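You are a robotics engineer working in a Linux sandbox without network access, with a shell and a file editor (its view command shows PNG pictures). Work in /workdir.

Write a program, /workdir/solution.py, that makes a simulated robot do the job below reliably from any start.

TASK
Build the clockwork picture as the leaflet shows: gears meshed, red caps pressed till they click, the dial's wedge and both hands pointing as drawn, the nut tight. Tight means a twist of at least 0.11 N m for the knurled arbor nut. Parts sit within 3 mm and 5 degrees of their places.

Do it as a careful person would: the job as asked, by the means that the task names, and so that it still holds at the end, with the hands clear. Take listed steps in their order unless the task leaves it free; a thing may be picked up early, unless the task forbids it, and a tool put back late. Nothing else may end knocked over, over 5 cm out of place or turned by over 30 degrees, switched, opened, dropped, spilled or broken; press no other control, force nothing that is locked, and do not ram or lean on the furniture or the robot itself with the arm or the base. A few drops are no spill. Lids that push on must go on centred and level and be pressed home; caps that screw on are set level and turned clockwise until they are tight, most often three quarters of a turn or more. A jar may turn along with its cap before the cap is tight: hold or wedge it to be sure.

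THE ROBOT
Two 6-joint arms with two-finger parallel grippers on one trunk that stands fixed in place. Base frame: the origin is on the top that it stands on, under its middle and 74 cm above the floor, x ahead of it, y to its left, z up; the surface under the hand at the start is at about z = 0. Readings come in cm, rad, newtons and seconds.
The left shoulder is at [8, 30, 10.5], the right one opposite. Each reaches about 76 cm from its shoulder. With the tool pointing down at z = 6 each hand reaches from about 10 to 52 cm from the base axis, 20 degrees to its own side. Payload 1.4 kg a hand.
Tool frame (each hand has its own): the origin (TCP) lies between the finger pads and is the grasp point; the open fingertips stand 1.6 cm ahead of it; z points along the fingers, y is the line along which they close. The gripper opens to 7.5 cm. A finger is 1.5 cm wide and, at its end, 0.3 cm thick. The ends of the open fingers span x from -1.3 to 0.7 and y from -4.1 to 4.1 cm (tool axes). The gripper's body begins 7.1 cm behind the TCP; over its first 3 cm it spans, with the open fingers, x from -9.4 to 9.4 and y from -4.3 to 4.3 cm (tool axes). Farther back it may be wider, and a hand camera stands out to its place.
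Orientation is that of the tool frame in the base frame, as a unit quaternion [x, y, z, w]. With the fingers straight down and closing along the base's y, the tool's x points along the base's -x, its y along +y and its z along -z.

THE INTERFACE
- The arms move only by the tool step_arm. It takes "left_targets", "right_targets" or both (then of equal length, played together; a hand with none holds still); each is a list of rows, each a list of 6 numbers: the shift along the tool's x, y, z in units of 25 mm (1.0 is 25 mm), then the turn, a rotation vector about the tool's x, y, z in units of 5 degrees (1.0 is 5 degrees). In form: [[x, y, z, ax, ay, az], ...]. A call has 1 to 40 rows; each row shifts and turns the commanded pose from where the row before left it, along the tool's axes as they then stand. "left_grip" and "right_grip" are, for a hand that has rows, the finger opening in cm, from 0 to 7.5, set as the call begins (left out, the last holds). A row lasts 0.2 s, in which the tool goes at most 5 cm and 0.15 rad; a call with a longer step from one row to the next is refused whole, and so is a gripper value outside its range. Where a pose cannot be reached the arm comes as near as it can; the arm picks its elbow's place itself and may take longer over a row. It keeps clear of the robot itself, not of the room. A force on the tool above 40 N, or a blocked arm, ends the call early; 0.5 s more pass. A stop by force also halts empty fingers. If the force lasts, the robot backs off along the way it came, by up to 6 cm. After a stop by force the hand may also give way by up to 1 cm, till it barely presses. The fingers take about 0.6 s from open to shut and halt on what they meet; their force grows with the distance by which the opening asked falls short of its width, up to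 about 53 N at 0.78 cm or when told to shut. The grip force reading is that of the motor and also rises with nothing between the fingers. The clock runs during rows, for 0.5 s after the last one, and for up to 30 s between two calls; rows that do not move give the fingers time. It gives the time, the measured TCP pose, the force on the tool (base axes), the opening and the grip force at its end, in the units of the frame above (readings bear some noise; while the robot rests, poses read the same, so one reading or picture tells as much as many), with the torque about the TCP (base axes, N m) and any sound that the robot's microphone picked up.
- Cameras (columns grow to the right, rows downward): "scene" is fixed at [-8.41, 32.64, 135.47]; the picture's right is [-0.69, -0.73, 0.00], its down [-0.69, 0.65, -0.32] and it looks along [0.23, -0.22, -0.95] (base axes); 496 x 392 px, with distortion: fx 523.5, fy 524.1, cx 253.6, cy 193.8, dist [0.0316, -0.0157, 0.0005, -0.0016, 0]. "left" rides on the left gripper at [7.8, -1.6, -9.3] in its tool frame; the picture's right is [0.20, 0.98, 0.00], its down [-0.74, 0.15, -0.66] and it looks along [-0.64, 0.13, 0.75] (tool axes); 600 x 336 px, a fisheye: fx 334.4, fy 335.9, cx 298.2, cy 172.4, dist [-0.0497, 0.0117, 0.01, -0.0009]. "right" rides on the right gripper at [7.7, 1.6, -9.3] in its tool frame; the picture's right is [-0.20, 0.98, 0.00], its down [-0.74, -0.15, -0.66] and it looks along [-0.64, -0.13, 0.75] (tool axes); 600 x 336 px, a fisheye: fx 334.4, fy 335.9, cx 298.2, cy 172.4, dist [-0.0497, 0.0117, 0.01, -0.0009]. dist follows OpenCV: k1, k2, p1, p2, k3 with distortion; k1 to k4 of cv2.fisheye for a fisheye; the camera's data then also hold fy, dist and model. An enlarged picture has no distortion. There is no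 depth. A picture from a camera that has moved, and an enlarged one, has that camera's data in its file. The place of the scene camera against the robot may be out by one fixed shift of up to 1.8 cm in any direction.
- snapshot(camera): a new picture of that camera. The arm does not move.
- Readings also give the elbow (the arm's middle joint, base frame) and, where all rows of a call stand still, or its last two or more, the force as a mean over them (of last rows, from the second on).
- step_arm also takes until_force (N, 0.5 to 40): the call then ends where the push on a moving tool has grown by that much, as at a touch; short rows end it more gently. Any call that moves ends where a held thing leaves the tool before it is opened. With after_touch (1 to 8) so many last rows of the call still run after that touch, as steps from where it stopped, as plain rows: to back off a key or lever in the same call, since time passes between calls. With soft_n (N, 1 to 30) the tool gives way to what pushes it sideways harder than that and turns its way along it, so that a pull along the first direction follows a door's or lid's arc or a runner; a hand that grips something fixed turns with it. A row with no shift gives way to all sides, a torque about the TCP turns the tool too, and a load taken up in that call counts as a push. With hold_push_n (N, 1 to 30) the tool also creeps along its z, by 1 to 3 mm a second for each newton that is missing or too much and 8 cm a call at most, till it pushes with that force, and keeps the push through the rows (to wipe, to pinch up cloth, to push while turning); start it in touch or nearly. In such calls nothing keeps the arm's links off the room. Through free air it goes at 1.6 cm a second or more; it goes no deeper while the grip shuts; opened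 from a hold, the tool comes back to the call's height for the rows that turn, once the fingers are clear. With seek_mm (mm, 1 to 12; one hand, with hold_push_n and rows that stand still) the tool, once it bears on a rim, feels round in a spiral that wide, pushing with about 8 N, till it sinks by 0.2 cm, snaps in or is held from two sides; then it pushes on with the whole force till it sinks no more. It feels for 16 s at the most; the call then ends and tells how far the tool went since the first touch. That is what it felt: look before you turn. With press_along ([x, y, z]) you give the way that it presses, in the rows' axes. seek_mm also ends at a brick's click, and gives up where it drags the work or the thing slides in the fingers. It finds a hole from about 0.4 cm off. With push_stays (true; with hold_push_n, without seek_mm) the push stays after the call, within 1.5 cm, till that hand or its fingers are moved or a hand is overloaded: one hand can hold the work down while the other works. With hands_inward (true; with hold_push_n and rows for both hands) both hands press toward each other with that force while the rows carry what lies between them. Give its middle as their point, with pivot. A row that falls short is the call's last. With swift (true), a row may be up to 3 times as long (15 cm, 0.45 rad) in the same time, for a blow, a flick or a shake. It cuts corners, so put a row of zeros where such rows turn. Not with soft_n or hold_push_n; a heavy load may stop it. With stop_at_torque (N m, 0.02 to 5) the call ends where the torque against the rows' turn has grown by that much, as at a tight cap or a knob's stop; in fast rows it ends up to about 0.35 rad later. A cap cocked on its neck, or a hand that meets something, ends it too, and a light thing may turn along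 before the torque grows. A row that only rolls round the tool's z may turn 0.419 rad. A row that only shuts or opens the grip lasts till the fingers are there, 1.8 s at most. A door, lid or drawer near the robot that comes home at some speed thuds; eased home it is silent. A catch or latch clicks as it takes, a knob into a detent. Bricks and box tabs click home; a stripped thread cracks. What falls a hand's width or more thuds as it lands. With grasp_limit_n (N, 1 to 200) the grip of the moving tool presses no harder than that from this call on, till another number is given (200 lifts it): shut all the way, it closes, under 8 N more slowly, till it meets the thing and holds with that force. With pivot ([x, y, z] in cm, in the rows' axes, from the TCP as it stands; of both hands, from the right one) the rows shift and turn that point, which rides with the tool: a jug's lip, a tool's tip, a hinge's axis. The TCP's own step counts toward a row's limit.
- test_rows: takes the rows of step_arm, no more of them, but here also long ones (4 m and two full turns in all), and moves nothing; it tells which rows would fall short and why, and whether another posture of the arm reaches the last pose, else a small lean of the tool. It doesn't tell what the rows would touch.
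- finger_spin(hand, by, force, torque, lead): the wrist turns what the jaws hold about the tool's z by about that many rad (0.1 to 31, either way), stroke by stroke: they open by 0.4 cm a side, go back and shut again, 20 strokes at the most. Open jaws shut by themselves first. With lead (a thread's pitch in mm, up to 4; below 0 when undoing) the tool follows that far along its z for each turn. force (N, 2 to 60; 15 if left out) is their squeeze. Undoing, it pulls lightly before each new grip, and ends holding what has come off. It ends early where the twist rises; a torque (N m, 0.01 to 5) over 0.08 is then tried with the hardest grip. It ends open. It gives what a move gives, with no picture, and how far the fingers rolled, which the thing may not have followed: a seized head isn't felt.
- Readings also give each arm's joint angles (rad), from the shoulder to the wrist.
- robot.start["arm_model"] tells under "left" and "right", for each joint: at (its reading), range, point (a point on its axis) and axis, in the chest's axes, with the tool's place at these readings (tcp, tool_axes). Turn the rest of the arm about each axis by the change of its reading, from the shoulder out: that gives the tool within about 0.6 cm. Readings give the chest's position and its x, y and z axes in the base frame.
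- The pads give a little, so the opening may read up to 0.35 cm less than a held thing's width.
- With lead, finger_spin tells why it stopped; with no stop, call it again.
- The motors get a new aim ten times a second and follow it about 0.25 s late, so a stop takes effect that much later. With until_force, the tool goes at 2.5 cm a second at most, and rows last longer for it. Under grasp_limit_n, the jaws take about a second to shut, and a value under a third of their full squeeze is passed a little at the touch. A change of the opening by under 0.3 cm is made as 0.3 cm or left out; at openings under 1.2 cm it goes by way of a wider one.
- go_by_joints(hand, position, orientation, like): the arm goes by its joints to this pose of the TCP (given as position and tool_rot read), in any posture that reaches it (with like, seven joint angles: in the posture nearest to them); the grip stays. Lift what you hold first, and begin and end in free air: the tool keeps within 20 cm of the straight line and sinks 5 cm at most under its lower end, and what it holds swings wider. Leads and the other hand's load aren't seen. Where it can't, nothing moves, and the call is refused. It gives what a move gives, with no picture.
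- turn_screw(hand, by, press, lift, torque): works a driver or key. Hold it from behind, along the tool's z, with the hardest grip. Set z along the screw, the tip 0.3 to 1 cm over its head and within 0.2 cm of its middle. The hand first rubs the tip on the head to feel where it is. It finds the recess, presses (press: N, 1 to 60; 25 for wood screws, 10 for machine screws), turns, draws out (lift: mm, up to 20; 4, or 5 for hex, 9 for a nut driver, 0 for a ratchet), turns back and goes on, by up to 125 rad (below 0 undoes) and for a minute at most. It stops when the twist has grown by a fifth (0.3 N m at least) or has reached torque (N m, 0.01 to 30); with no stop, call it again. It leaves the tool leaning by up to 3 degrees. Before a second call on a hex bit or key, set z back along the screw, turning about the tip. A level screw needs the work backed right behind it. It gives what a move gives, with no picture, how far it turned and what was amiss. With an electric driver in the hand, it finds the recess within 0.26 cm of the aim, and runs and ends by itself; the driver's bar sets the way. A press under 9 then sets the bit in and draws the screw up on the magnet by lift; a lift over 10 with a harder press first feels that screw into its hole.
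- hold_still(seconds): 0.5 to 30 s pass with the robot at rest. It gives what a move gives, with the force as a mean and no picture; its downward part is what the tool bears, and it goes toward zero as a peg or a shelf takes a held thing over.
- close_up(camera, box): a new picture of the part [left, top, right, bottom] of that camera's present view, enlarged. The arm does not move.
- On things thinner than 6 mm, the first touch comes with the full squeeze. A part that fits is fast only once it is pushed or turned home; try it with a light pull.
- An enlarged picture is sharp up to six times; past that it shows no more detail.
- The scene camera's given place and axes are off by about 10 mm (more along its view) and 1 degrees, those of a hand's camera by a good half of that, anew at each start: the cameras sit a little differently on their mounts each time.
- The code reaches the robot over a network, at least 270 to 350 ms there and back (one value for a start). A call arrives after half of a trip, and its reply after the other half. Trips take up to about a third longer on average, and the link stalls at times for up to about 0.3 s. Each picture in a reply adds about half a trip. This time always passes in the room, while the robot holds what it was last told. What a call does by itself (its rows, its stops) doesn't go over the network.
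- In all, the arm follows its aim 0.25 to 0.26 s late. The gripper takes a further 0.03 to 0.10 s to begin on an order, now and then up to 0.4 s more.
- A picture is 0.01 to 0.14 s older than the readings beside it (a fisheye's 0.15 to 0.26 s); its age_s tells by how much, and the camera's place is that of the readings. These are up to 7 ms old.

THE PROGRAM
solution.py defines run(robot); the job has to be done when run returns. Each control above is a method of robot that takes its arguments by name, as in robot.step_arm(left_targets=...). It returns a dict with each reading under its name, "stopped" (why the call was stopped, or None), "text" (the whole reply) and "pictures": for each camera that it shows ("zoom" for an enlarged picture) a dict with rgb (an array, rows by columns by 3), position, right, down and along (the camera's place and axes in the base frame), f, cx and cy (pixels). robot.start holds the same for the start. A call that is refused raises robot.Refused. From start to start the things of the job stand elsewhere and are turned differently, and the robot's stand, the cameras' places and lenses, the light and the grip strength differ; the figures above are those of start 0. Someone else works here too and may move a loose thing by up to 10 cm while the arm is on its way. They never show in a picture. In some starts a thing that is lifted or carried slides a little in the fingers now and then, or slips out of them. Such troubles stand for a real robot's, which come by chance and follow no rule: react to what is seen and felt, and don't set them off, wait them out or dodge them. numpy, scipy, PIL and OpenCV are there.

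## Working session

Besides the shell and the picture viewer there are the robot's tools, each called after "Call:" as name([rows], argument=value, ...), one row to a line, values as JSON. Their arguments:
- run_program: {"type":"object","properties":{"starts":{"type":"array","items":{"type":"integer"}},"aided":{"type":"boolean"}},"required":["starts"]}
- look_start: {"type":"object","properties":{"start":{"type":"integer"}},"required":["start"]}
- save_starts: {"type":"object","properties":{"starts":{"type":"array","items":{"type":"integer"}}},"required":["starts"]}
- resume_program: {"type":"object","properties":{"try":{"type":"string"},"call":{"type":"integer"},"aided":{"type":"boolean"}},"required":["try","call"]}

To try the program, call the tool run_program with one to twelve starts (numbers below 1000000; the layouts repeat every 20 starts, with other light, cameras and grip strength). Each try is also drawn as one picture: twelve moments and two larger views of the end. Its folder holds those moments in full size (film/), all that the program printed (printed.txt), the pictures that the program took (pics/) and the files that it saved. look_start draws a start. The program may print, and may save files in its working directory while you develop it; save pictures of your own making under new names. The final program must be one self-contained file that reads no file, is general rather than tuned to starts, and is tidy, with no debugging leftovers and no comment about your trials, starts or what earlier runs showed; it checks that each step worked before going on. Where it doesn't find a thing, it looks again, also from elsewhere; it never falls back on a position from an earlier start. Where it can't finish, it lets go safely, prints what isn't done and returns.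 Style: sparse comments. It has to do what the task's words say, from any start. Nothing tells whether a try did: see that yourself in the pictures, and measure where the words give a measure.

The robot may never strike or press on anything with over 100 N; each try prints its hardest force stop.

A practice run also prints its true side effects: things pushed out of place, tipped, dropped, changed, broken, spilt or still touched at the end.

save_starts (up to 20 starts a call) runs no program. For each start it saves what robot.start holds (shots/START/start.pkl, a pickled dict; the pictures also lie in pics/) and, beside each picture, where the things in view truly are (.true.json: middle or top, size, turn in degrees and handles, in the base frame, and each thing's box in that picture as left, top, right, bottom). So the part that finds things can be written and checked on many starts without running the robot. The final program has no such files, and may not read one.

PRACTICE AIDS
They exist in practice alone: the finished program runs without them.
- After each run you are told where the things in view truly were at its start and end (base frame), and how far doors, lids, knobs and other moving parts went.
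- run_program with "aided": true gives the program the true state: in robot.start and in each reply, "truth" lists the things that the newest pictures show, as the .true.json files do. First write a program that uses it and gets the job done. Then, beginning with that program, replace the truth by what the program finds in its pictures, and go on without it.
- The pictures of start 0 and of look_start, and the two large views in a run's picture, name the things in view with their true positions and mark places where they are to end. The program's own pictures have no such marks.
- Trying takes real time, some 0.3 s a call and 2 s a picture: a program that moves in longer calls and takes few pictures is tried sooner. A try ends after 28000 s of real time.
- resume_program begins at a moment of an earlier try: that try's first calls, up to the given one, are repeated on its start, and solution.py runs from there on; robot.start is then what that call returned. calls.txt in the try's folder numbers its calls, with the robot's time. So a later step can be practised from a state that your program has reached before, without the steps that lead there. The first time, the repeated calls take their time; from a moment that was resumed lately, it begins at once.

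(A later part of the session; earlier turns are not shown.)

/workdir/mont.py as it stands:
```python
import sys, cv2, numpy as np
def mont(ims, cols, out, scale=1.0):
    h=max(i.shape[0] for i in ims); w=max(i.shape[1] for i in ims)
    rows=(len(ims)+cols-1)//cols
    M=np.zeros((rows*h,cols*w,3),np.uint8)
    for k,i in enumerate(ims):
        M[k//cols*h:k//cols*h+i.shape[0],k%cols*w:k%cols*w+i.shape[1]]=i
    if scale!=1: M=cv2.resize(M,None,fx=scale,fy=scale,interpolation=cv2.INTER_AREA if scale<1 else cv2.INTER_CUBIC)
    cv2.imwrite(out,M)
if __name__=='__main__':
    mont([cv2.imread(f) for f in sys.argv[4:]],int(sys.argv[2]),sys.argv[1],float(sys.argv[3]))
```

```bash
cd /workdir && cat src/search.py src/plan.py src/parts.py
```

```text
from arm import *

CELL = 0.125


def ramp(x, low, high):
    return np.clip((x - low) / (high - low), 0, 1)


def disc(radius):
    n = int(radius / CELL)
    return (np.hypot(*np.mgrid[-n:n + 1, -n:n + 1]) <= radius / CELL).astype(np.float32)


class Overview:
    """A wide picture laid flat on the table, with maps of the colours that mark the parts."""

    def __init__(self, arm, height=1.2):
        self.view, self.eye, self.hidden = arm.picture(WIDE), arm.eye, screen(arm.solids())
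        middle, steps = self.eye[:2, 3] + 14 * unit(self.eye[:2, 2]), np.arange(-30, 30, CELL)
        self.grid = np.stack(np.broadcast_arrays(middle[0] + steps[None], middle[1] + steps[:, None], height), -1)
        P = apply(inv(self.eye), self.grid)
        uv = self.view.project(P)
        covered = self.hidden(P[2::4, 2::4].reshape(-1, 3)).reshape(len(steps) // 4, -1)
        covered = cv2.resize(cv2.dilate(covered.astype(np.uint8), np.ones((3, 3), np.uint8)), P.shape[1::-1]) > 0
        self.seen = self.view.inside(uv) & (P[..., 2] > 5) & ~covered
        self.near = self.seen & arm.sees(P) & (norm(P, axis=-1) < 40)
        rgb = self.view.sample(uv) + 4
        sample = rgb[self.seen][::11]
        warmth = np.log(sample[:, 0] / sample[:, 2])
        grey = sample[:, 1] > 0.6 * np.median(sample[:, 1])
        grey &= warmth >= min(-0.1, np.quantile(warmth[grey], 0.9))
        grey &= warmth <= np.quantile(warmth[grey], 0.3)
        arm.white = np.median(sample[grey] / sample[grey][:, 1:2], axis=0) ** 0.8
        r, g, b = np.moveaxis(rgb / arm.white, -1, 0)
        small = cv2.resize(np.clip(rgb.max(-1), 0, 255).astype(np.uint8), None, fx=0.25, fy=0.25)
        level = rgb.max(-1) / (cv2.resize(cv2.medianBlur(small, 17), P.shape[1::-1]) + 1.0)
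        redness, yellowness = (r - g) / (r + g), (g - b) / (g + b)
        cue = {"red": ramp(redness, 0.25, 0.4) * ramp(-yellowness, -0.3, -0.18),
               "copper": ramp(redness, 0.13, 0.22) * ramp(yellowness, 0.08, 0.18),
               "yellow": ramp(yellowness, 0.27, 0.42) * ramp(-redness, -0.27, -0.2),
               "blue": ramp((b - r) / (b + r), 0.05, 0.2) * ramp((b - g) / (b + g), 0.0, 0.05),
               "green": ramp(-redness, 0.06, 0.14) * ramp(yellowness, -0.06, -0.02)}
        plain = 1 - np.max(list(cue.values()), axis=0)
        cue["dark"] = ramp(-level, -0.68, -0.5) * plain
        gx, gy = (cv2.Sobel(rgb, cv2.CV_32F, a, 1 - a, scale=0.125) for a in (1, 0))
        tensor = np.dstack([(gx * gx).sum(2), (gy * gy).sum(2), (gx * gy).sum(2)])
        tensor /= tensor[..., :1] + tensor[..., 1:2] + (3 + 0.06 * rgb.mean(2, keepdims=True)) ** 2
        self.edgy = tensor[..., 0] + tensor[..., 1] > 0.35
        xx, yy, xy = np.moveaxis(cv2.GaussianBlur(tensor * self.seen[..., None], (0, 0), 0.6 / CELL), -1, 0)
        busy = (xx + yy) / 2 - np.hypot((xx - yy) / 2, xy)
        cue["busy"] = ramp(busy, 0.015, 0.05)
        cue["pale"] = cue["busy"] * ramp(level, 0.55, 0.7) * plain * ramp(-yellowness, -0.16, -0.08)
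        self.cue = {name: (m * self.seen).astype(np.float32) for name, m in cue.items()}

    def spots(self, kind, colour, least):
        """Places that stand out from their surroundings as this kind of part would, the best first."""
        radius = kind.radius if kind.large else kind.width / 2
        inner, near, outer = disc(radius), disc(1.15 * radius + 0.5), disc(1.4 * radius + 1.3)
        outer -= np.pad(near, (len(outer) - len(near)) // 2)
        inner = np.pad(inner, (len(outer) - len(inner)) // 2)
        score = cv2.filter2D(self.cue[colour], -1, inner / inner.sum() - 1.5 * outer / outer.sum())
        peaks = np.argwhere((score > least) & (score >= cv2.dilate(score, np.ones((13, 13), np.uint8))) & self.near)
        out = []
        for i, j in sorted(peaks, key=lambda ij: -score[tuple(ij)]):
            if all(norm(self.grid[i, j] - p) > 2 * radius for p in out):
                out.append(self.grid[i, j])
        return out

    def floor(self):
        """For each square centimetre in view: how far the surface round it is plain, or -1 if it is cloth."""
        cloth = cv2.blur(self.cue["yellow"] + self.cue["blue"], (9, 9)) > 0.4
        room = cv2.distanceTransform((self.seen & ~self.edgy & ~cloth).astype(np.uint8), cv2.DIST_L2, 3) * CELL
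        whole = cv2.distanceTransform(self.seen.astype(np.uint8), cv2.DIST_L2, 3) * CELL > 2
        room, take = np.where(cloth, -1, room)[::4, ::4], (self.near & whole)[::4, ::4]
        return dict(zip(map(tuple, self.grid[::4, ::4][take, :2].round().astype(int).tolist()), room[take]))

    def slate(self):
        """The best fit of the slate, in the camera frame."""
        vote = cv2.resize(1.7 * self.cue["green"] - 0.7 * self.seen.astype(np.float32), None, fx=0.25, fy=0.25,
                          interpolation=cv2.INTER_AREA)
        guesses = []
        for yaw in np.arange(0, np.pi, 6 * DEG):
            stencil = np.zeros((71, 71), np.float32)
            corners = box(*FACE) @ rot_z(yaw)[:2, :2].T / (4 * CELL) + 35
            cv2.fillPoly(stencil, [np.round(corners * 16).astype(np.int32)], 1, shift=4)
            score = cv2.filter2D(vote, -1, stencil / stencil.sum(), borderType=cv2.BORDER_CONSTANT)
            i, j = np.unravel_index(score.argmax(), score.shape)
            guesses.append((score[i, j], frame(rot_z(yaw), [*self.grid[4 * i + 2, 4 * j + 2, :2], SLATE_TOP])))
        best = Fit(np.eye(4))
        for score, guess in sorted(guesses, key=lambda g: -g[0])[:8]:
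            if score > 0.08 and best.score < 0.6:
                T = inv(self.eye) @ guess
                prior = T, np.diag([1, 1, 1, 300, 300, 300])
                T = fit(self.view, SLATE_BORDER, T, (40, 30, 16, 8, 4), self.hidden, prior).T
                for turn in (0, np.pi):
                    found = fit(self.view, SLATE, T @ frame(rot_z(turn)), (4, 3, 2), self.hidden, limit=900)
                    best = best_of(best, found)
        return best


def has_colour(arm, view, kind, T):
    """Whether a small part, fitted at the pose T of the camera frame, shows the colour of its kind."""
    if kind.large:
        return True
    rim = apply(T, [0, 0, kind.height / 2]) + ring(0.38 * kind.width, 24) @ np.eye(2, 3)
    colours = (view.sample(view.project(rim)) + 4) / arm.white
    r, g, b = np.median(colours, axis=0)
    dark = max(r, g, b) < 0.75 * np.quantile(((view.fine[::4, ::4] + 4) / arm.white).max(-1), 0.9)
    return {"red": r > 1.55 * g, "yellow": np.mean(colours[:, 1] > 1.5 * colours[:, 2]) > 0.2, "blue": b > 1.4 * r,
            "dark": dark and 0.5 * r < b < 1.35 * r}[kind.colour]


def postures(kind):
    """The ways that a part may lie, as groups of rotations, the likeliest group first."""
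    def leaning(tilt, n):
        return [rot([*axis, 0]) for axis in ring(tilt * DEG, n)]

    if kind is CAP:
        return [[np.eye(3), DOWN] + leaning(20, 6) + leaning(38, 12) + leaning(90, 36) + leaning(150, 12)]
    step = 15 * DEG if kind.period > np.pi and kind is not DIAL else min(0.26 / kind.radius, kind.period / 3)
    yaws = [rot_z(a) for a in np.arange(0, kind.period, step)]
    tilts = [leaning(9, 6), leaning(17, 10)] if kind.large else [leaning(17, 6), leaning(32, 10)]
    groups = [[tilt @ yaw for tilt in group for yaw in yaws] for group in [[np.eye(3)]] + tilts]
    on_edge = [rot_z(a) @ rot([np.pi / 2, 0, 0]) for a in np.arange(0, 360, 10) * DEG]
    return groups + [on_edge] * (kind is NUT)


def refine(view, kind, seeds, hidden, keep, prior=None):
    pixel = view.f / seeds[0].T[2, 3]
    reaches = np.maximum(pixel * np.array([0.16, 0.1, 0.06, 0.04, 0.04 if kind is CAP else 0.025]), [4, 3, 3, 2, 2])
    return best_of(*(fit(view, kind.shape, seed.T, reaches, hidden, prior) for seed in leading(seeds, keep)))


def either_side(view, kind, found, hidden):
    """The nut's body fits either way up; its collar tells which is right."""
    fits = [found]
    for _ in range(2 if kind is NUT else 0):
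        fits.append(refine(view, kind, [Fit(fits[-1].T @ frame(DOWN, 1.5 * UP))], hidden, 1))
    return max(fits, key=lambda f: f.score * f.count)


def locate(view, kind, eye, middle, radius, hidden, sure=0.62):
    """The best fit, in the camera frame, of a part that lies anyhow near the given point."""
    P = apply(inv(eye), middle)
    edges, best = view.edge_map(P[2]), Fit(frame(p=P))
    depths = (-0.9, 0, 0.9) if kind.large and kind is not DIAL else (0,)
    for group in postures(kind):
        seeds = [edges.search(kind.shape, frame(R, P + d * unit(P) - R[:, 2] * kind.height / 2), radius, hidden)
                 for R in eye[:3, :3].T @ np.array(group) for d in depths]
        found = refine(view, kind, seeds, hidden, 12 if kind is CAP else 4)
        if abs((eye @ found.T)[2, 3] - middle[2]) < 3:
            best = best_of(best, found)
        if best.score > sure:
            break
    return either_side(view, kind, best, hidden)


def track(view, kind, T, radius, hidden):
    """The best fit of a part that lies nearly at the pose T of the camera frame."""
    edges = view.edge_map(T[2, 3])
    seeds = [edges.search(kind.shape, shifted(T, d * unit(T[:3, 3])), radius, hidden) for d in (-0.3, 0, 0.3)]
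    found = best_of(refine(view, kind, seeds, hidden, 1), refine(view, kind, [Fit(T)], hidden, 1))
    return either_side(view, kind, found, hidden)
from bench import *

NO_WAY = 1000.0
# The parts that may lie on their side or upside down, with the radii and heights of the rims that they can rest on.
RIMS = {CAP: [(0.8, 0), (0.8, 1.1), (0.5, 1.32), (0, 1.4)], NUT: [(0.8, 0), (1.21, 0.3), (1.21, 1.2)]}


class Planner:
    """Rates tool poses by reach and by room, and picks grasps and places from many candidates."""

    def __init__(self, bench):
        self.bench = bench
        self.forget()

    def forget(self):
        """Clears the record of grasps that failed, of those where a finger was stopped, and of parts set down."""
        self.failed, self.blocked, self.detours = [], [], 0

    def posts(self, but):
        """Everything to keep clear of, as upright cylinders: x, y, radius, top."""
        bench, out = self.bench, [(0, 0, 6, 60)]
        for x, y, _ in (arm.chain.base for arm in bench.arms):
            out += [(x, y, 7, 15), (x, y - 7, 4.2, 2), (x, y + 7, 4.2, 2)]
        for part in bench.everything():
            kind, top = part.kind, part.middle[2] + part.kind.height / 2
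            if kind.pointed and not kind.large:
                out += [(*apply(part.pose, [0, y, 0])[:2], 0.5, apply(part.pose, [0, y, 0.2])[2])
                        for y in (1.4, kind.radius - 0.4)]
            if part is not but:
                out.append((*part.middle[:2], kind.width / 2, top))
                if kind.large:
                    out.append((*part.middle[:2], kind.radius, part.pose[2, 3] + 0.6))
        out += [(*apply(bench.slate, [*at, 0])[:2], 0.4, SLATE_TOP + top)
                for at, top in [(at, PIN_TOP) for at in AXLES.values()] + [(ARBOR, ARBOR_TOP)]
                if but is None or norm(apply(bench.slate, [*at, 0])[:2] - but.middle[:2]) > 0.6]
        parts = np.array(out)
        cloth = np.array([at for at, room in bench.floor.items() if room < 0 and at[0] % 2 + at[1] % 2 == 0] + [(0, 0)])
        cloth = cloth[(norm(cloth[:, None] - parts[:, :2], axis=2) > parts[:, 2] + 2).all(1)]
        depth = (norm(cloth[:, None] - cloth, axis=2) < 3).sum(1)
        return np.vstack([parts, np.c_[cloth, np.ones(len(cloth)), 0.6 * depth][depth > 4]])

    def rate(self, arm, T, opening, lift, but=None):
        """The cost of having the tool at each of the poses T and lift cm behind them."""
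        slack = np.minimum(arm.slack(T), arm.slack(T @ frame(p=(0, 0, -lift))))
        reach = norm((T[:, :3, 3] - arm.chain.base)[:, :2], axis=1)
        trunk = off_line(np.zeros(3), arm.chain.base, T[:, :3, 3])
        cost = 12 * ramp(-slack, -0.2, 0) ** 2 + 10 * np.maximum(0, 13.5 - trunk) + 0.3 * np.maximum(0, reach - 35)
        cost += 10 * ramp(-arm.clearance(T), -3, -1)
        cost[slack < 0.025] = NO_WAY
        live = np.flatnonzero(cost < NO_WAY)
        y = opening / 2
        fingers = [(x, s * (y + out), z) for z, back, thick in ((TIP, -0.57, 0.3), (0.3, -1.4, 0.55), (-1, -2.2, 0.8))
                   for x in (0.55, 0, back) for s in (-1, 1) for out in (0, thick)]
        body = [(x, s * 4.3, z) for x in (-9.4, -4, 3, 9.4) for s in (-1, 0, 1) for z in (-7.1, -10.5)]
        body += [(x, s * (y + out), z) for x, out, z in ((-7, 3.3, -7), (0.5, 3.3, -7), (-4.2, 1, -4)) for s in (-1, 1)]
        X = np.einsum("nij,kj->nki", T[live, :3, :3], np.array(fingers + body)) + T[live, None, :3, 3]
        wanted = np.r_[np.full(len(fingers), 0.35), np.full(len(body), 1.5)]
        room = np.where(self.bench.on_slate(X, 0.3), X[..., 2] - SLATE_TOP, 9)
        room[:, :len(fingers)] += 0.2
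        room[:, len(fingers):] = np.minimum(room, X[..., 2] - 0.6)[:, len(fingers):]
        for x0, y0, radius, top in self.posts(but):
            if len(live) and norm(T[live, :2, 3] - [x0, y0], axis=1).min() < radius + 16:
                room = np.minimum(room, np.maximum(np.hypot(X[..., 0] - x0, X[..., 1] - y0) - radius,
                                                   X[..., 2] - top + 0.2))
        back = np.maximum(self.bench.back, T[live, 0, 3]) + 3
        behind = (X[..., 0] - back[:, None] - 0.33 * X[..., 2]).max(1, initial=0)
        beside = (self.bench.wall + 2 - X[..., 1]).max(1, initial=0)
        other = self.bench.other(arm)
        apart = off_line(X, other.chain.base, other.parked[:3, 3]).min(1, initial=np.inf)
        cost[live] += 40 * np.maximum(1 - room / wanted, 0).max(1) + 3 * (behind + beside)
        cost[live] += 8 * np.maximum(0, 16 - apart) + NO_WAY * (apart < 10)
        return cost

    def grasps(self, part):
        """Ways to take a part, as tool poses in its frame, with their costs."""
        kind, up = part.kind, part.pose[2, :3]
        poses, costs = [], []
        for turn in np.arange(0, 360, 10) * DEG:
            on_corners = kind is NUT and abs(wrap(turn, kind.period)) > DEG
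            for lean in (np.arange(-180, 180, 10) if kind in RIMS else np.arange(-30, 31, 10)) * DEG:
                R = rot_z(turn) @ rot([0, lean, 0]) @ DOWN
                slope, steep = abs(R[:, 1] @ up), -R[:, 2] @ up
                crosswise = part.tilt > 45 * DEG or abs(lean) > 31 * DEG
                if steep < np.cos(42 * DEG) or (slope > 0.13 if crosswise else on_corners):
                    continue
                if crosswise:
                    middle = UP * (0.6 if kind is CAP else 0.75)
                    depth = (height_over_ground(kind, up, middle) - 0.25 - 0.57 * abs(R[:, 0] @ up)) / steep
                else:
                    sink = 0 if kind.large else max(0, 1.1 * slope - 0.1)
                    middle, depth = UP * (kind.tip + sink + 0.57 * abs(np.sin(lean)) + 0.3 * np.cos(lean)), 0.3
                poses.append(frame(R, middle + (min(depth, 0.6) - TIP) * R[:, 2]))
                blade = (4 * (1 - R[1, 0]) + 6 * R[1, 1] ** 2) * (kind in (HOUR, MINUTE))
                askew = (10 if kind.large else 60) * slope + 8 * np.arccos(min(steep, 1))
                unturned = kind is NUT and abs(lean) > 145 * DEG
                costs.append(abs(lean) / DEG + askew + blade + 10 * on_corners + 50 * unturned)
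        return np.array(poses), np.array(costs)

    def seatings(self, arm, kind, seats, hold):
        """The cost of each grasp in hold at each of the seats."""
        T = (self.bench.slate @ seats[None] @ hold[:, None]).reshape(-1, 4, 4)
        target = Part(kind, self.bench.slate @ seats[0])
        lift = (ARBOR_TOP if norm(seats[0, :2, 3] - ARBOR) < 1 else PIN_TOP) + 0.5 - seats[0, 2, 3]
        roll = wrap(np.arctan2(-T[:, 0, 1], T[:, 1, 1]) - heading(target.middle - arm.chain.base))
        mine, theirs = (norm((target.middle - a.chain.base)[:2]) for a in (arm, self.bench.other(arm)))
        stretch = max(0, mine - max(45, theirs))
        cost = self.rate(arm, T, kind.width + 0.8, lift, target) + 2 * np.abs(roll) + 15 * stretch
        return cost.reshape(len(hold), len(seats))

    def choose(self, part, seats, ready=None, looks=0):
        """The arm and the grasp for a part, and whether they can take it straight to its seat.

        The more looks the part has had, the more the arm that stands ready over it is favoured.
        """
        poses, base = self.grasps(part)
        lean = np.arccos(np.clip(-poses[:, 2, 2], -1, 1))
        straight = np.flatnonzero(lean < (1 if part.kind is NUT else 11) * DEG)
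        options = []
        for arm in self.bench.arms:
            if norm(part.middle - arm.chain.base) > 58:
                continue
            T = part.pose @ poses
            roll = wrap(np.arctan2(-T[:, 0, 1], T[:, 1, 1]) - heading(part.middle - arm.chain.base))
            cost = base + self.rate(arm, T, opening_for(part.kind), 1.8, part) + np.abs(roll)
            for tried in (F for F in self.failed if norm(F[:3, 3] - part.middle) < 4):
                cost += 30 * np.exp(-(turn_between(T, tried) / 0.4) ** 2)
            for tried in (F for F in self.blocked if norm(F[:3, 3] - part.middle) < 4):
                cost += 70 * (T[:, :3, 1] @ tried[:3, 1]) ** 6
            cost += looks ** 2 * (5 * turn_between(T, arm.tool) if arm is ready else 8)
            options.append((cost.min() + 60 + 12 * self.detours, arm, poses[cost.argmin()], False))
            usable = straight[cost[straight] < NO_WAY]
            if len(usable):
                usable = usable[np.argsort(cost[usable])[:60 if part.kind.pointed else 5]]
                total = cost[usable] + self.seatings(arm, part.kind, seats, poses[usable]).min(1)
                options.append((total.min(), arm, poses[usable[total.argmin()]], True))
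        cost, arm, hold, direct = min(options, key=lambda o: o[0], default=(NO_WAY, None, None, False))
        log("choose", part.kind.name, [(round(o[0]), o[1].side[0], o[3]) for o in options])
        if cost >= NO_WAY:
            self.bench.loose.remove(part)
            raise Setback(f"the {part.kind.name} is out of reach")
        return arm, hold, direct

    def stroke(self, nut):
        """The arm that can roll farthest round the nut, and the headings at which that roll begins and ends."""
        options, rolls = [], np.arange(120, -121, -5) * DEG
        for arm in self.bench.arms:
            yaws = heading(nut.middle - arm.chain.base) + rolls
            T = np.array([frame(rot_z(yaw) @ DOWN, nut.pose[:3, 3] + UP * (NUT.tip + TIP)) for yaw in yaws])
            cost = self.rate(arm, T, opening_for(NUT), 0.5, nut)
            for i, j in itertools.combinations(range(len(rolls)), 2):
                options.append(((cost[i:j + 1].max() + 10) / (j - i), arm, yaws[i], yaws[j]))
        cost, arm, first, last = min(options, key=lambda o: o[0])
        log("stroke", cost, arm.side, first / DEG, last / DEG)
        if cost > 15:
            raise Setback("no hand can roll round the nut")
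        return arm, first, last

    def halfway(self, arm, part, seats):
        """A tool pose that sets the held part down where, and as, it is better to take."""
        bench, kind = self.bench, part.kind
        seat = bench.slate @ seats[0]
        finisher = min(bench.arms, key=lambda a: norm(seat[:3, 3] - a.chain.base))
        need = (kind.radius if kind.large or kind.pointed else 1.2) + 0.8
        spots = np.array([(*at, 0.0) for at, room in bench.floor.items() if room > need]).reshape(-1, 3)
        posts = self.posts(None)
        clear = (norm(spots[:, None, :2] - posts[:, :2], axis=2) - posts[:, 2]).min(1, initial=9)
        keep = (clear > need + 0.5) & (bench.on_slate(spots, -need) | ~bench.on_slate(spots, need + 1.5))
        spots, clear = spots[keep], clear[keep]
        spots[bench.on_slate(spots), 2] = SLATE_TOP
        mine, theirs = (norm((spots - a.chain.base)[:, :2], axis=1) for a in (arm, finisher))
        slant = angle(part.in_hand[:3, 2], -UP)
        penalty = 0.7 * np.maximum(0, 9 - clear) + 0.05 * norm(spots - part.middle, axis=1)
        penalty += np.maximum(0, bench.wall + 22 - spots[:, 1])
        if slant > 35 * DEG:
            penalty += 1.5 * np.abs(mine - 23)
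            leans = [rot([0, a, 0]) for a in np.arange(-40, 41, 5) * DEG]
        else:
            penalty += 2 * (np.maximum(0, np.maximum(mine, theirs) - 34) + np.maximum(0, 20 - np.minimum(mine, theirs)))
            leans = [turn_onto(part.in_hand[:3, 2], -UP)]
        chosen = []
        for k in np.argsort(penalty):
            if len(chosen) < 10 and all(norm(spots[k] - spots[other]) > 3.5 for other in chosen):
                chosen.append(k)
        poses, next_poses, costs = [], [], []
        for k, lean, roll in itertools.product(chosen, leans, np.arange(-110, 111, 10) * DEG):
            level = rot_z(heading(spots[k] - arm.chain.base) + roll) @ DOWN
            rest = level @ lean @ part.in_hand[:3, :3]
            tilt, again = angle(rest[:, 2], UP) / DEG, level
            if tilt < 33:
                cost = 0.3 * tilt + 3 * kind.pointed * abs(wrap(heading(rest[:, 0]) - heading(seat[:3, 0])))
            elif abs(tilt - 90) < (24 if kind is CAP else 14):
                cost = 80 + 0.3 * abs(tilt - 90)
                again = level @ rot([0, -32 * DEG * np.sign(rest[:, 2] @ level[:, 0]), 0])
            elif tilt > 170:
                cost, again = 200, level @ rot([0, 40 * DEG, 0])
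            else:
                continue
            origin = spots[k] + UP * height_over_ground(kind, rest[2], np.zeros(3))
            poses.append(frame(rest, origin) @ inv(part.in_hand))
            next_poses.append(frame(again, spots[k] + UP * 0.8 - again[:, 2] * 1.2))
            costs.append(cost + penalty[k] + 0.5 * abs(roll))
        if poses:
            costs = costs + self.rate(arm, np.array(poses), kind.width + 1, 2.0)
            if slant > 35 * DEG:
                costs += np.minimum(self.rate(arm, np.array(next_poses), kind.width + 1.2, 4.0), 100)
            log("halfway", slant / DEG, len(spots), costs.min(), arm.chain.polar(poses[costs.argmin()]))
            if costs.min() < NO_WAY:
                return poses[costs.argmin()]
        raise Setback(f"there is no free place for the {kind.name}")


def height_over_ground(kind, up, point):
    """How high a point of a part is over the part's lowest point, with up given in the part's frame."""
    return point @ up - min(z * up[2] - r * np.hypot(*up[:2]) for r, z in RIMS.get(kind, [(kind.width / 2, 0)]))


def opening_for(kind):
    return min(7.5, kind.width + (1.7 if kind.large else 1.2))
from fit import *

# Lengths are in cm. The slate's frame lies in its painted face, x toward the arbor's end, y toward 12 o'clock.
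SLATE_TOP = 1.6
FACE = (25.8, 15.805)
AXLES = {"brass": (-8.996, -1.196), "silver": (-4.797, -4.141), "copper": (-1.325, -1.230),
         "black": (2.645, 0.214), "blue": (5.453, -2.313)}
ARBOR = (9.196, 4.300)
PIN_TOP, ARBOR_TOP = 2.44, 3.6
MOSAICS = {
    (-12.150, 7.193): ".x.x.xx...xxxxx x.x.x.xxx..xxx. xx.xxxxxxxxxxxx xx.xxxx..xxxxxx .xxx.xxxxxxxxxx",
    (-3.381, -4.975): "xx.x.xxx ..xxx... xx.xxxx.",
    (5.387, -2.129): "..x.x.xxxx .xxxxxxxxx xxxx.xxx.. xxxxxxxxxx x.xx.xxxx. xx..xx.xxx ...xxxx.xx",
}
LIGHTER = unit(np.ones(3))
GREENER = unit(np.array([-1.0, 1.0, 0.0]))
TIP = 1.6


def slate_shape(detailed):
    shape = Shape()
    shape.outline(box(*FACE), 0, step=0.2, colour=GREENER, wall=False, trim=0.1)
    if not detailed:
        return shape.done()
    for (x, y), pattern in MOSAICS.items():
        for j, row in enumerate(pattern.split()):
            for i in (i for i, mark in enumerate(row) if mark == "x"):
                shape.outline(box(0.489, 0.503, (x + 0.6965 * i, y - 0.7126 * j)), 0, step=0.5, colour=LIGHTER,
                              wall=False)
    layers = [(box(0.8, 0.8, ARBOR), 2.5), (ring(0.25, 20) + ARBOR, ARBOR_TOP)]
    shape.corners(box(0.8, 0.8, ARBOR), 0.1, 2.5, step=0.2)
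    for at in map(np.array, AXLES.values()):
        shape.circle(0.7, 0.075, at, step=0.2)
        shape.barrel(0.4, 0.2, 1.6, at)
        shape.barrel(0.25, 1.8, 2.3, at)
        layers += [(ring(0.4, 20) + at, 1.6), (ring(0.25, 20) + at, 2.4)]
    shape.solid(layers, 13)
    return shape.done()


def finger_shape(opening):
    shape = Shape()
    for s in (-1, 1):
        y = s * opening / 2
        shape.line([0.55, y, TIP], [-0.57, y, TIP], 0.06)
        shape.line([-0.57, y, TIP], [-1.83, y - 0.035 * s, -0.4], 0.1)
        shape.line([0.60, y + 0.303 * s, 1.5], [0.53, y + 0.69 * s, -0.5], 0.08)
        shape.line([0.52, y + 0.752 * s, -0.9], [0.45, y + 1.62 * s, -2.9], 0.12)
    return shape.done()


def finger_hulls(side):
    """One finger, with its inner face in the plane y = 0, as two convex pieces."""
    levels = [(TIP, -0.57, 0.32), (-0.9, -2.2, 0.78), (-7.2, -7.0, 3.6)]
    slices = [[(x, y * side, z) for x in (back, 0.6) for y in (0, thick)] for z, back, thick in levels]
    return [hull(np.array(a + b)) for a, b in zip(slices, slices[1:])]


POSTS = [prism(box(0.8, 0.8, ARBOR), 0, 2.5), prism(ring(0.25, 8) + ARBOR, 2.5, ARBOR_TOP)]
POSTS += [prism(ring(0.25, 8) + at, 0, PIN_TOP) for at in AXLES.values()]
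FINGERS = {side: finger_hulls(side) for side in (-1, 1)}
PALM = prism(box(11.0, 13.0, (-3.5, 0)), -25.0, -6.8)


class Kind:
    """A sort of part, with its origin in the middle of its underside.

    The fingertips take it at height tip, where it is width wide; its looks repeat after a turn by period.
    """

    def __init__(self, name, shape, solids, colour, radius, height, width, tip, period):
        self.name, self.shape, self.solids, self.colour = name, shape.done(), solids, colour
        self.radius, self.height, self.width, self.tip, self.period = radius, height, width, tip, period
        self.large = width > 3 or height > 1.5
        self.pointed = period > np.pi


def gear(name, teeth, colour, spoked=False):
    flank = [(0.15 * teeth + r, w) for r, w in ((-0.353, 0.251), (-0.132, 0.234), (0.038, 0.192), (0.256, 0.068))]
    tooth = np.array([(np.sqrt(r * r - w * w), s * w) for s in (-1, 1) for r, w in flank[::-s]])
    poly = np.vstack([tooth @ rot_z(2 * np.pi * k / teeth)[:2, :2].T for k in range(teeth)])
    radius, rim = flank[-1][0], 0.15 * teeth - 0.79
    shape = Shape()
    shape.outline(poly, 0.6, step=0.15)
    shape.outline(poly, 0, face=-1, step=0.3)
    shape.circle(0.9, 1.6, step=0.08)
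    shape.circle(0.425, 1.6, hole=True, step=0.08)
    shape.barrel(0.9, 0.6, 1.6)
    if spoked:
        shape.circle(rim, 0.6, hole=True, step=0.2)
    shape.solid([(poly, 0.6)] + [(ring(rim, 40), 0)] * spoked + [(ring(0.9, 40), 1.6)], radius)
    solids = [prism(ring(radius + 0.1, 12), 0, 0.6), prism(ring(0.95, 8), 0.6, 1.6)]
    return Kind(name + " gear", shape, solids, colour, radius, 1.6, 1.8, 0.78, 2 * np.pi / teeth)


def cap():
    shape = Shape()
    shape.lathe([(0, 0), (0.797, 0), (0.797, 1.1), (0.5, 1.318), (0, 1.395)])
    shape.circle(0.28, 0, face=-1, hole=True, step=0.06)
    return Kind("cap", shape, [prism(ring(0.85, 8), 0, 1.35)], "red", 0.8, 1.4, 1.6, 0.25, 0)


def dial():
    shape = Shape()
    shape.circle(2.88, 0.915, step=0.15)
    shape.circle(2.9, 0, face=-1, step=0.2)
    shape.barrel(2.9, 0, 0.9)
    shape.outline(box(0.87, 0.87)[::-1], 0.915, trim=0.05)
    for k in range(1, 12):
        mark = box(0.13, 0.4, (0, 2.5)) if k % 3 else box(0.25, 0.65, (0, 2.376))
        shape.outline(mark @ rot_z(k * np.pi / 6)[:2, :2].T, 0.915, step=0.14, colour=-LIGHTER, wall=False)
    wedge = np.array([[0, 1.78], [0.433, 2.69], [-0.433, 2.69]])
    shape.outline(wedge, 0.915, step=0.05, colour=-LIGHTER, wall=False, trim=0.05)
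    shape.solid([(ring(2.9, 60), 0.9)], 2.9)
    return Kind("dial", shape, [prism(ring(3.0, 12), 0, 0.9)], "pale", 2.9, 0.9, 5.8, 0.2, 2 * np.pi)


def hand(name, colour, flank):
    blade = np.array([(s * x, y) for s in (1, -1) for x, y in flank[::s]])
    shape = Shape()
    shape.circle(0.88, 0.91, step=0.08)
    shape.circle(0.9, 0, face=-1, step=0.08)
    shape.barrel(0.9, 0, 0.88)
    shape.outline(box(0.878, 0.878)[::-1], 0.91, step=0.07, trim=0.04)
    shape.outline(blade, 0.213, step=0.08)
    shape.outline(blade, 0.01, face=-1, step=0.1)
    shape.solid([(blade, 0.21), (ring(0.93, 60), 0.86)], 2.8)
    solids = [prism(ring(0.95, 8), 0, 0.9), prism(blade, 0, 0.22)]
    return Kind(name, shape, solids, colour, flank[-1][1], 0.9, 1.8, 0.25, 2 * np.pi)


def nut():
    poly = ring(1.25, 12, np.pi / 12)
    shape = Shape()
    shape.outline(poly, 1.2, step=0.1)
    shape.outline(poly, 0.3, face=-1, step=0.1)
    shape.corners(poly, 0.3, 1.2, step=0.25)
    shape.circle(0.28, 1.2, hole=True, step=0.06)
    shape.circle(0.28, 0, face=-1, hole=True, step=0.06)
    shape.circle(0.8, 0, face=-1, step=0.1)
    shape.barrel(0.8, 0, 0.3)
    shape.solid([(poly, 1.2)], 1.25)
    return Kind("nut", shape, [prism(poly, 0, 1.2)], "yellow", 1.25, 1.2, 2.41, 0.32, np.pi / 6)


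SLATE, SLATE_BORDER = slate_shape(True), slate_shape(False)
GEARS = {"brass": gear("brass", 22, "yellow", True), "silver": gear("silver", 12, "pale"),
         "copper": gear("copper", 18, "copper", True), "black": gear("black", 10, "dark"),
         "blue": gear("blue", 15, "blue")}
CAP, DIAL, NUT = cap(), dial(), nut()
HOUR = hand("hour hand", "dark", [(0.244, 0.88), (0.516, 1.5), (0.01, 2.3)])
MINUTE = hand("minute hand", "blue", [(0.208, 0.88), (0.266, 1.8), (0.01, 2.755)])
KINDS = [*GEARS.values(), CAP, DIAL, HOUR, MINUTE, NUT]
STEPS = [(GEARS[name], np.array([*at, 0.075])) for name, at in AXLES.items()]
STEPS += [(CAP, np.array([*at, 1.7])) for at in AXLES.values()]
STEPS += [(kind, np.array([*ARBOR, 0.9 * k])) for k, kind in enumerate((DIAL, HOUR, MINUTE, NUT))]
```

```bash
cd /workdir && cat cp.py; cat runs/036_start9039/calls.txt | awk 'NR>380 && NR<700' | cut -c1-110 | grep -n "" | sed -n '1,400p' | awk '{printf "%s | ", $0} NR%3==0 {print ""}' | cut -c1-260 | head -120
```

```text
import sys,glob,cv2,json,numpy as np
from mont import mont
def table(d):
    C=[int(l.split()[0]) for l in open(d+'/calls.txt') if 'close_up' in l]
    F=sorted(glob.glob(d+'/pics/*zoom.png'),key=lambda f:int(f.split('/')[-1].split('_')[0]))
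    assert len(C)==len(F),(len(C),len(F))
    return dict(zip(C,F))
if __name__=='__main__':
    T=table('runs/'+sys.argv[1]); ims=[]
    for a in sys.argv[4:]:
        lo,hi=(a.split('-')*2)[:2]
        for n in range(int(lo),int(hi)+1):
            if n in T:
                im=cv2.imread(T[n]); k=int(sys.argv[3])/max(im.shape[:2]); im=cv2.resize(im,None,fx=k,fy=k,interpolation=cv2.INTER_AREA)
                cv2.putText(im,str(n),(5,20),0,.6,(0,255,255),2); ims.append(im)
    mont(ims,int(sys.argv[2]),'v/a.png')
1:381 636.2 s step_arm | 2:382 636.5 s close_up | 3:383 642.5 s step_arm | 
4:384 642.7 s close_up | 5:385 643.3 s close_up | 6:386 645.3 s step_arm | 
7:387 645.6 s close_up | 8:388 646.1 s close_up | 9:389 650.2 s step_arm | 
10:390 650.5 s close_up | 11:391 651.0 s close_up | 12:392 653.2 s step_arm | 
13:393 655.0 s step_arm | 14:394 655.3 s close_up | 15:395 655.8 s close_up | 
16:396 660.9 s step_arm | 17:397 665.7 s step_arm | 18:398 666.0 s close_up | 
19:399 667.7 s step_arm | 20:400 668.0 s close_up | 21:401 670.4 s step_arm | 
22:402 672.2 s step_arm | 23:403 673.8 s step_arm | 24:404 674.1 s close_up | 
25:405 677.1 s step_arm | 26:406 680.7 s step_arm | 27:407 681.0 s close_up | 
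28:408 681.6 s close_up | 29:409 686.2 s step_arm | 30:410 686.5 s close_up | 
31:411 689.1 s step_arm | 32:412 689.4 s close_up | 33:413 692.5 s step_arm | 
34:414 694.2 s step_arm | 35:415 695.9 s step_arm | 36:416 696.2 s close_up | 
37:417 701.6 s step_arm | 38:418 701.9 s close_up | 39:419 702.6 s close_up | 
40:420 704.8 s step_arm | 41:421 707.9 s step_arm | 42:422 709.9 s step_arm | 
43:423 711.8 s step_arm | 44:424 715.9 s step_arm | 45:425 722.1 s step_arm | 
46:426 722.4 s close_up | 47:427 723.7 s close_up | 48:428 724.4 s close_up | 
49:429 725.5 s close_up | 50:430 726.6 s close_up | 51:431 727.8 s close_up | 
52:432 728.8 s close_up | 53:433 730.0 s close_up | 54:434 731.1 s close_up | 
55:435 732.1 s close_up | 56:436 733.2 s close_up | 57:437 740.4 s step_arm | 
58:438 744.4 s step_arm | 59:439 744.7 s close_up | 60:440 745.3 s close_up | 
61:441 749.6 s step_arm | 62:442 755.8 s step_arm | 63:443 756.1 s close_up | 
64:444 757.5 s close_up | 65:445 758.1 s close_up | 66:446 759.2 s close_up | 
67:447 760.0 s close_up | 68:448 761.2 s close_up | 69:449 762.2 s close_up | 
70:450 763.4 s close_up | 71:451 764.4 s close_up | 72:452 765.6 s close_up | 
73:453 772.8 s step_arm | 74:454 776.8 s step_arm | 75:455 777.1 s close_up | 
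76:456 777.7 s close_up | 77:457 778.8 s close_up | 78:458 779.9 s close_up | 
79:459 780.8 s close_up | 80:460 781.8 s close_up | 81:461 783.0 s close_up | 
82:462 784.3 s close_up | 83:463 789.9 s step_arm | 84:464 790.1 s close_up | 
85:465 790.8 s close_up | 86:466 797.6 s step_arm | 87:467 803.8 s step_arm | 
88:468 804.1 s close_up | 89:469 805.1 s close_up | 90:470 805.8 s close_up | 
91:471 806.8 s close_up | 92:472 807.9 s close_up | 93:473 809.0 s close_up | 
94:474 810.3 s close_up | 95:475 811.5 s close_up | 96:476 812.6 s close_up | 
97:477 813.5 s close_up | 98:478 820.9 s step_arm | 99:479 824.9 s step_arm | 
100:480 825.2 s close_up | 101:481 825.8 s close_up | 102:482 826.7 s close_up | 
103:483 827.7 s close_up | 104:484 829.1 s close_up | 105:485 830.4 s close_up | 
106:486 831.6 s close_up | 107:487 837.1 s step_arm | 108:488 837.5 s close_up | 
109:489 838.1 s close_up | 110:490 844.7 s step_arm | 111:491 850.9 s step_arm | 
112:492 851.2 s close_up | 113:493 852.3 s close_up | 114:494 852.9 s close_up | 
115:495 853.9 s close_up | 116:496 855.2 s close_up | 117:497 856.4 s close_up | 
118:498 857.5 s close_up | 119:499 858.7 s close_up | 120:500 860.0 s close_up | 
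121:501 861.1 s close_up | 122:502 868.4 s step_arm | 123:503 872.4 s step_arm | 
124:504 872.7 s close_up | 125:505 873.3 s close_up | 126:506 874.5 s close_up | 
127:507 875.6 s close_up | 128:508 876.8 s close_up | 129:509 877.8 s close_up | 
130:510 879.2 s close_up | 131:511 885.0 s step_arm | 132:512 885.3 s close_up | 
133:513 886.0 s close_up | 134:514 892.8 s step_arm | 135:515 899.0 s step_arm | 
136:516 899.3 s close_up | 137:517 900.5 s close_up | 138:518 901.1 s close_up | 
139:519 902.3 s close_up | 140:520 903.5 s close_up | 141:521 904.8 s close_up | 
142:522 905.9 s close_up | 143:523 907.1 s close_up | 144:524 914.4 s step_arm | 
145:525 918.4 s step_arm | 146:526 918.7 s close_up | 147:527 919.4 s close_up | 
148:528 920.5 s close_up | 149:529 921.5 s close_up | 150:530 922.4 s close_up | 
151:531 923.7 s close_up | 152:532 924.8 s close_up | 153:533 930.3 s step_arm | 
154:534 930.6 s close_up | 155:535 931.2 s close_up | 156:536 932.4 s close_up | 
157:537 933.5 s close_up | 158:538 934.5 s close_up | 159:539 935.8 s close_up | 
160:540 936.9 s close_up | 161:541 941.2 s step_arm | 162:542 941.5 s close_up | 
163:543 942.2 s close_up | 164:544 943.5 s close_up | 165:545 944.6 s close_up | 
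166:546 945.8 s close_up | 167:547 946.8 s close_up | 168:548 952.1 s step_arm | 
169:549 957.9 s step_arm | 170:550 958.1 s close_up | 171:551 959.6 s close_up | 
172:552 960.3 s close_up | 173:553 966.3 s step_arm | 174:554 966.6 s close_up | 
175:555 969.4 s step_arm | 176:556 969.7 s close_up | 177:557 972.7 s step_arm | 
178:558 974.5 s step_arm | 179:559 976.2 s step_arm | 180:560 976.5 s close_up | 
181:561 980.7 s step_arm | 182:562 981.0 s close_up | 183:563 981.6 s close_up | 
184:564 983.8 s step_arm | 185:565 984.1 s close_up | 186:566 984.6 s close_up | 
187:567 986.7 s step_arm | 188:568 987.0 s close_up | 189:569 987.5 s close_up | 
190:570 991.1 s step_arm | 191:571 991.4 s close_up | 192:572 991.9 s close_up | 
193:573 994.1 s step_arm | 194:574 996.0 s step_arm | 195:575 996.2 s close_up | 
196:576 996.7 s close_up | 197:577 1001.4 s step_arm | 198:578 1001.6 s close_up | 
199:579 1003.7 s step_arm | 200:580 1003.9 s close_up | 201:581 1006.2 s step_arm | 
202:582 1008.0 s step_arm | 203:583 1009.6 s step_arm | 204:584 1009.9 s close_up | 
205:585 1013.3 s step_arm | 206:586 1013.6 s close_up | 207:587 1014.2 s close_up | 
208:588 1016.2 s step_arm | 209:589 1016.5 s close_up | 210:590 1017.0 s close_up | 
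211:591 1019.2 s step_arm | 212:592 1019.5 s close_up | 213:593 1020.0 s close_up | 
214:594 1022.2 s step_arm | 215:595 1023.8 s step_arm | 216:596 1025.6 s step_arm | 
217:597 1031.0 s step_arm | 218:598 1031.3 s close_up | 219:599 1033.2 s step_arm | 
220:600 1033.5 s close_up | 221:601 1034.0 s close_up | 222:602 1036.2 s step_arm | 
223:603 1038.2 s step_arm | 224:604 1047.0 s step_arm | 225:605 1048.0 s step_arm | 
226:606 1050.2 s step_arm | 227:607 1058.2 s step_arm | 228:608 1058.4 s close_up | 
229:609 1058.9 s close_up | 230:610 1060.6 s step_arm | 231:611 1062.3 s step_arm | 
232:612 1070.5 s step_arm | 233:613 1072.8 s step_arm | 234:614 1080.8 s step_arm | 
235:615 1081.0 s close_up | 236:616 1081.5 s close_up | 237:617 1083.1 s step_arm | 
238:618 1084.9 s step_arm | 239:619 1093.1 s step_arm | 240:620 1095.4 s step_arm | 
241:621 1103.3 s step_arm | 242:622 1103.6 s close_up | 243:623 1104.1 s close_up | 
244:624 1105.7 s step_arm | 245:625 1107.7 s step_arm | 246:626 1115.9 s step_arm | 
247:627 1117.7 s step_arm | 248:628 1125.7 s step_arm | 249:629 1125.9 s close_up | 
250:630 1126.4 s close_up | 251:631 1128.2 s step_arm | 252:632 1130.0 s step_arm | 
253:633 1138.2 s step_arm | 254:634 1140.4 s step_arm | 255:635 1148.4 s step_arm | 
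256:636 1148.7 s close_up | 257:637 1149.2 s close_up | 258:638 1151.0 s step_arm | 
259:639 1152.8 s step_arm | 260:640 1161.0 s step_arm | 261:641 1162.8 s step_arm | 
262:642 1170.8 s step_arm | 263:643 1171.1 s close_up | 264:644 1171.6 s close_up | 
265:645 1173.2 s step_arm | 266:646 1175.2 s step_arm | 267:647 1183.4 s step_arm | 
268:648 1185.6 s step_arm | 269:649 1193.6 s step_arm | 270:650 1193.9 s close_up | 
271:651 1194.3 s close_up | 272:652 1196.0 s step_arm | 273:653 1197.8 s step_arm | 
274:654 1206.0 s step_arm | 275:655 1207.8 s step_arm | 276:656 1215.8 s step_arm | 
277:657 1216.0 s close_up | 278:658 1216.5 s close_up | 279:659 1218.2 s step_arm | 
280:660 1220.0 s step_arm | 281:661 1228.2 s step_arm | 282:662 1230.4 s step_arm | 
283:663 1238.4 s step_arm | 284:664 1238.7 s close_up | 285:665 1239.1 s close_up | 
286:666 1240.8 s step_arm | 287:667 1242.8 s step_arm | 288:668 1251.0 s step_arm | 
289:669 1253.2 s step_arm | 290:670 1261.2 s step_arm | 291:671 1261.5 s close_up | 
292:672 1262.0 s close_up | 293:673 1263.8 s step_arm | 294:674 1265.6 s step_arm | 
295:675 1269.7 s step_arm | 296:676 1271.5 s step_arm | 297:677 1274.7 s step_arm | 
298:678 1275.0 s close_up | 299:679 1275.5 s close_up | 300:680 1277.1 s step_arm | 
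301:681 1279.0 s step_arm | 302:682 1280.4 s step_arm | 303:683 1282.2 s step_arm | 
304:684 1284.4 s step_arm | 305:685 1286.2 s step_arm | 306:686 1292.0 s step_arm | 
307:687 1292.3 s close_up | 308:688 1293.2 s close_up | 309:689 1293.7 s close_up | 
310:690 1297.3 s step_arm | 
```

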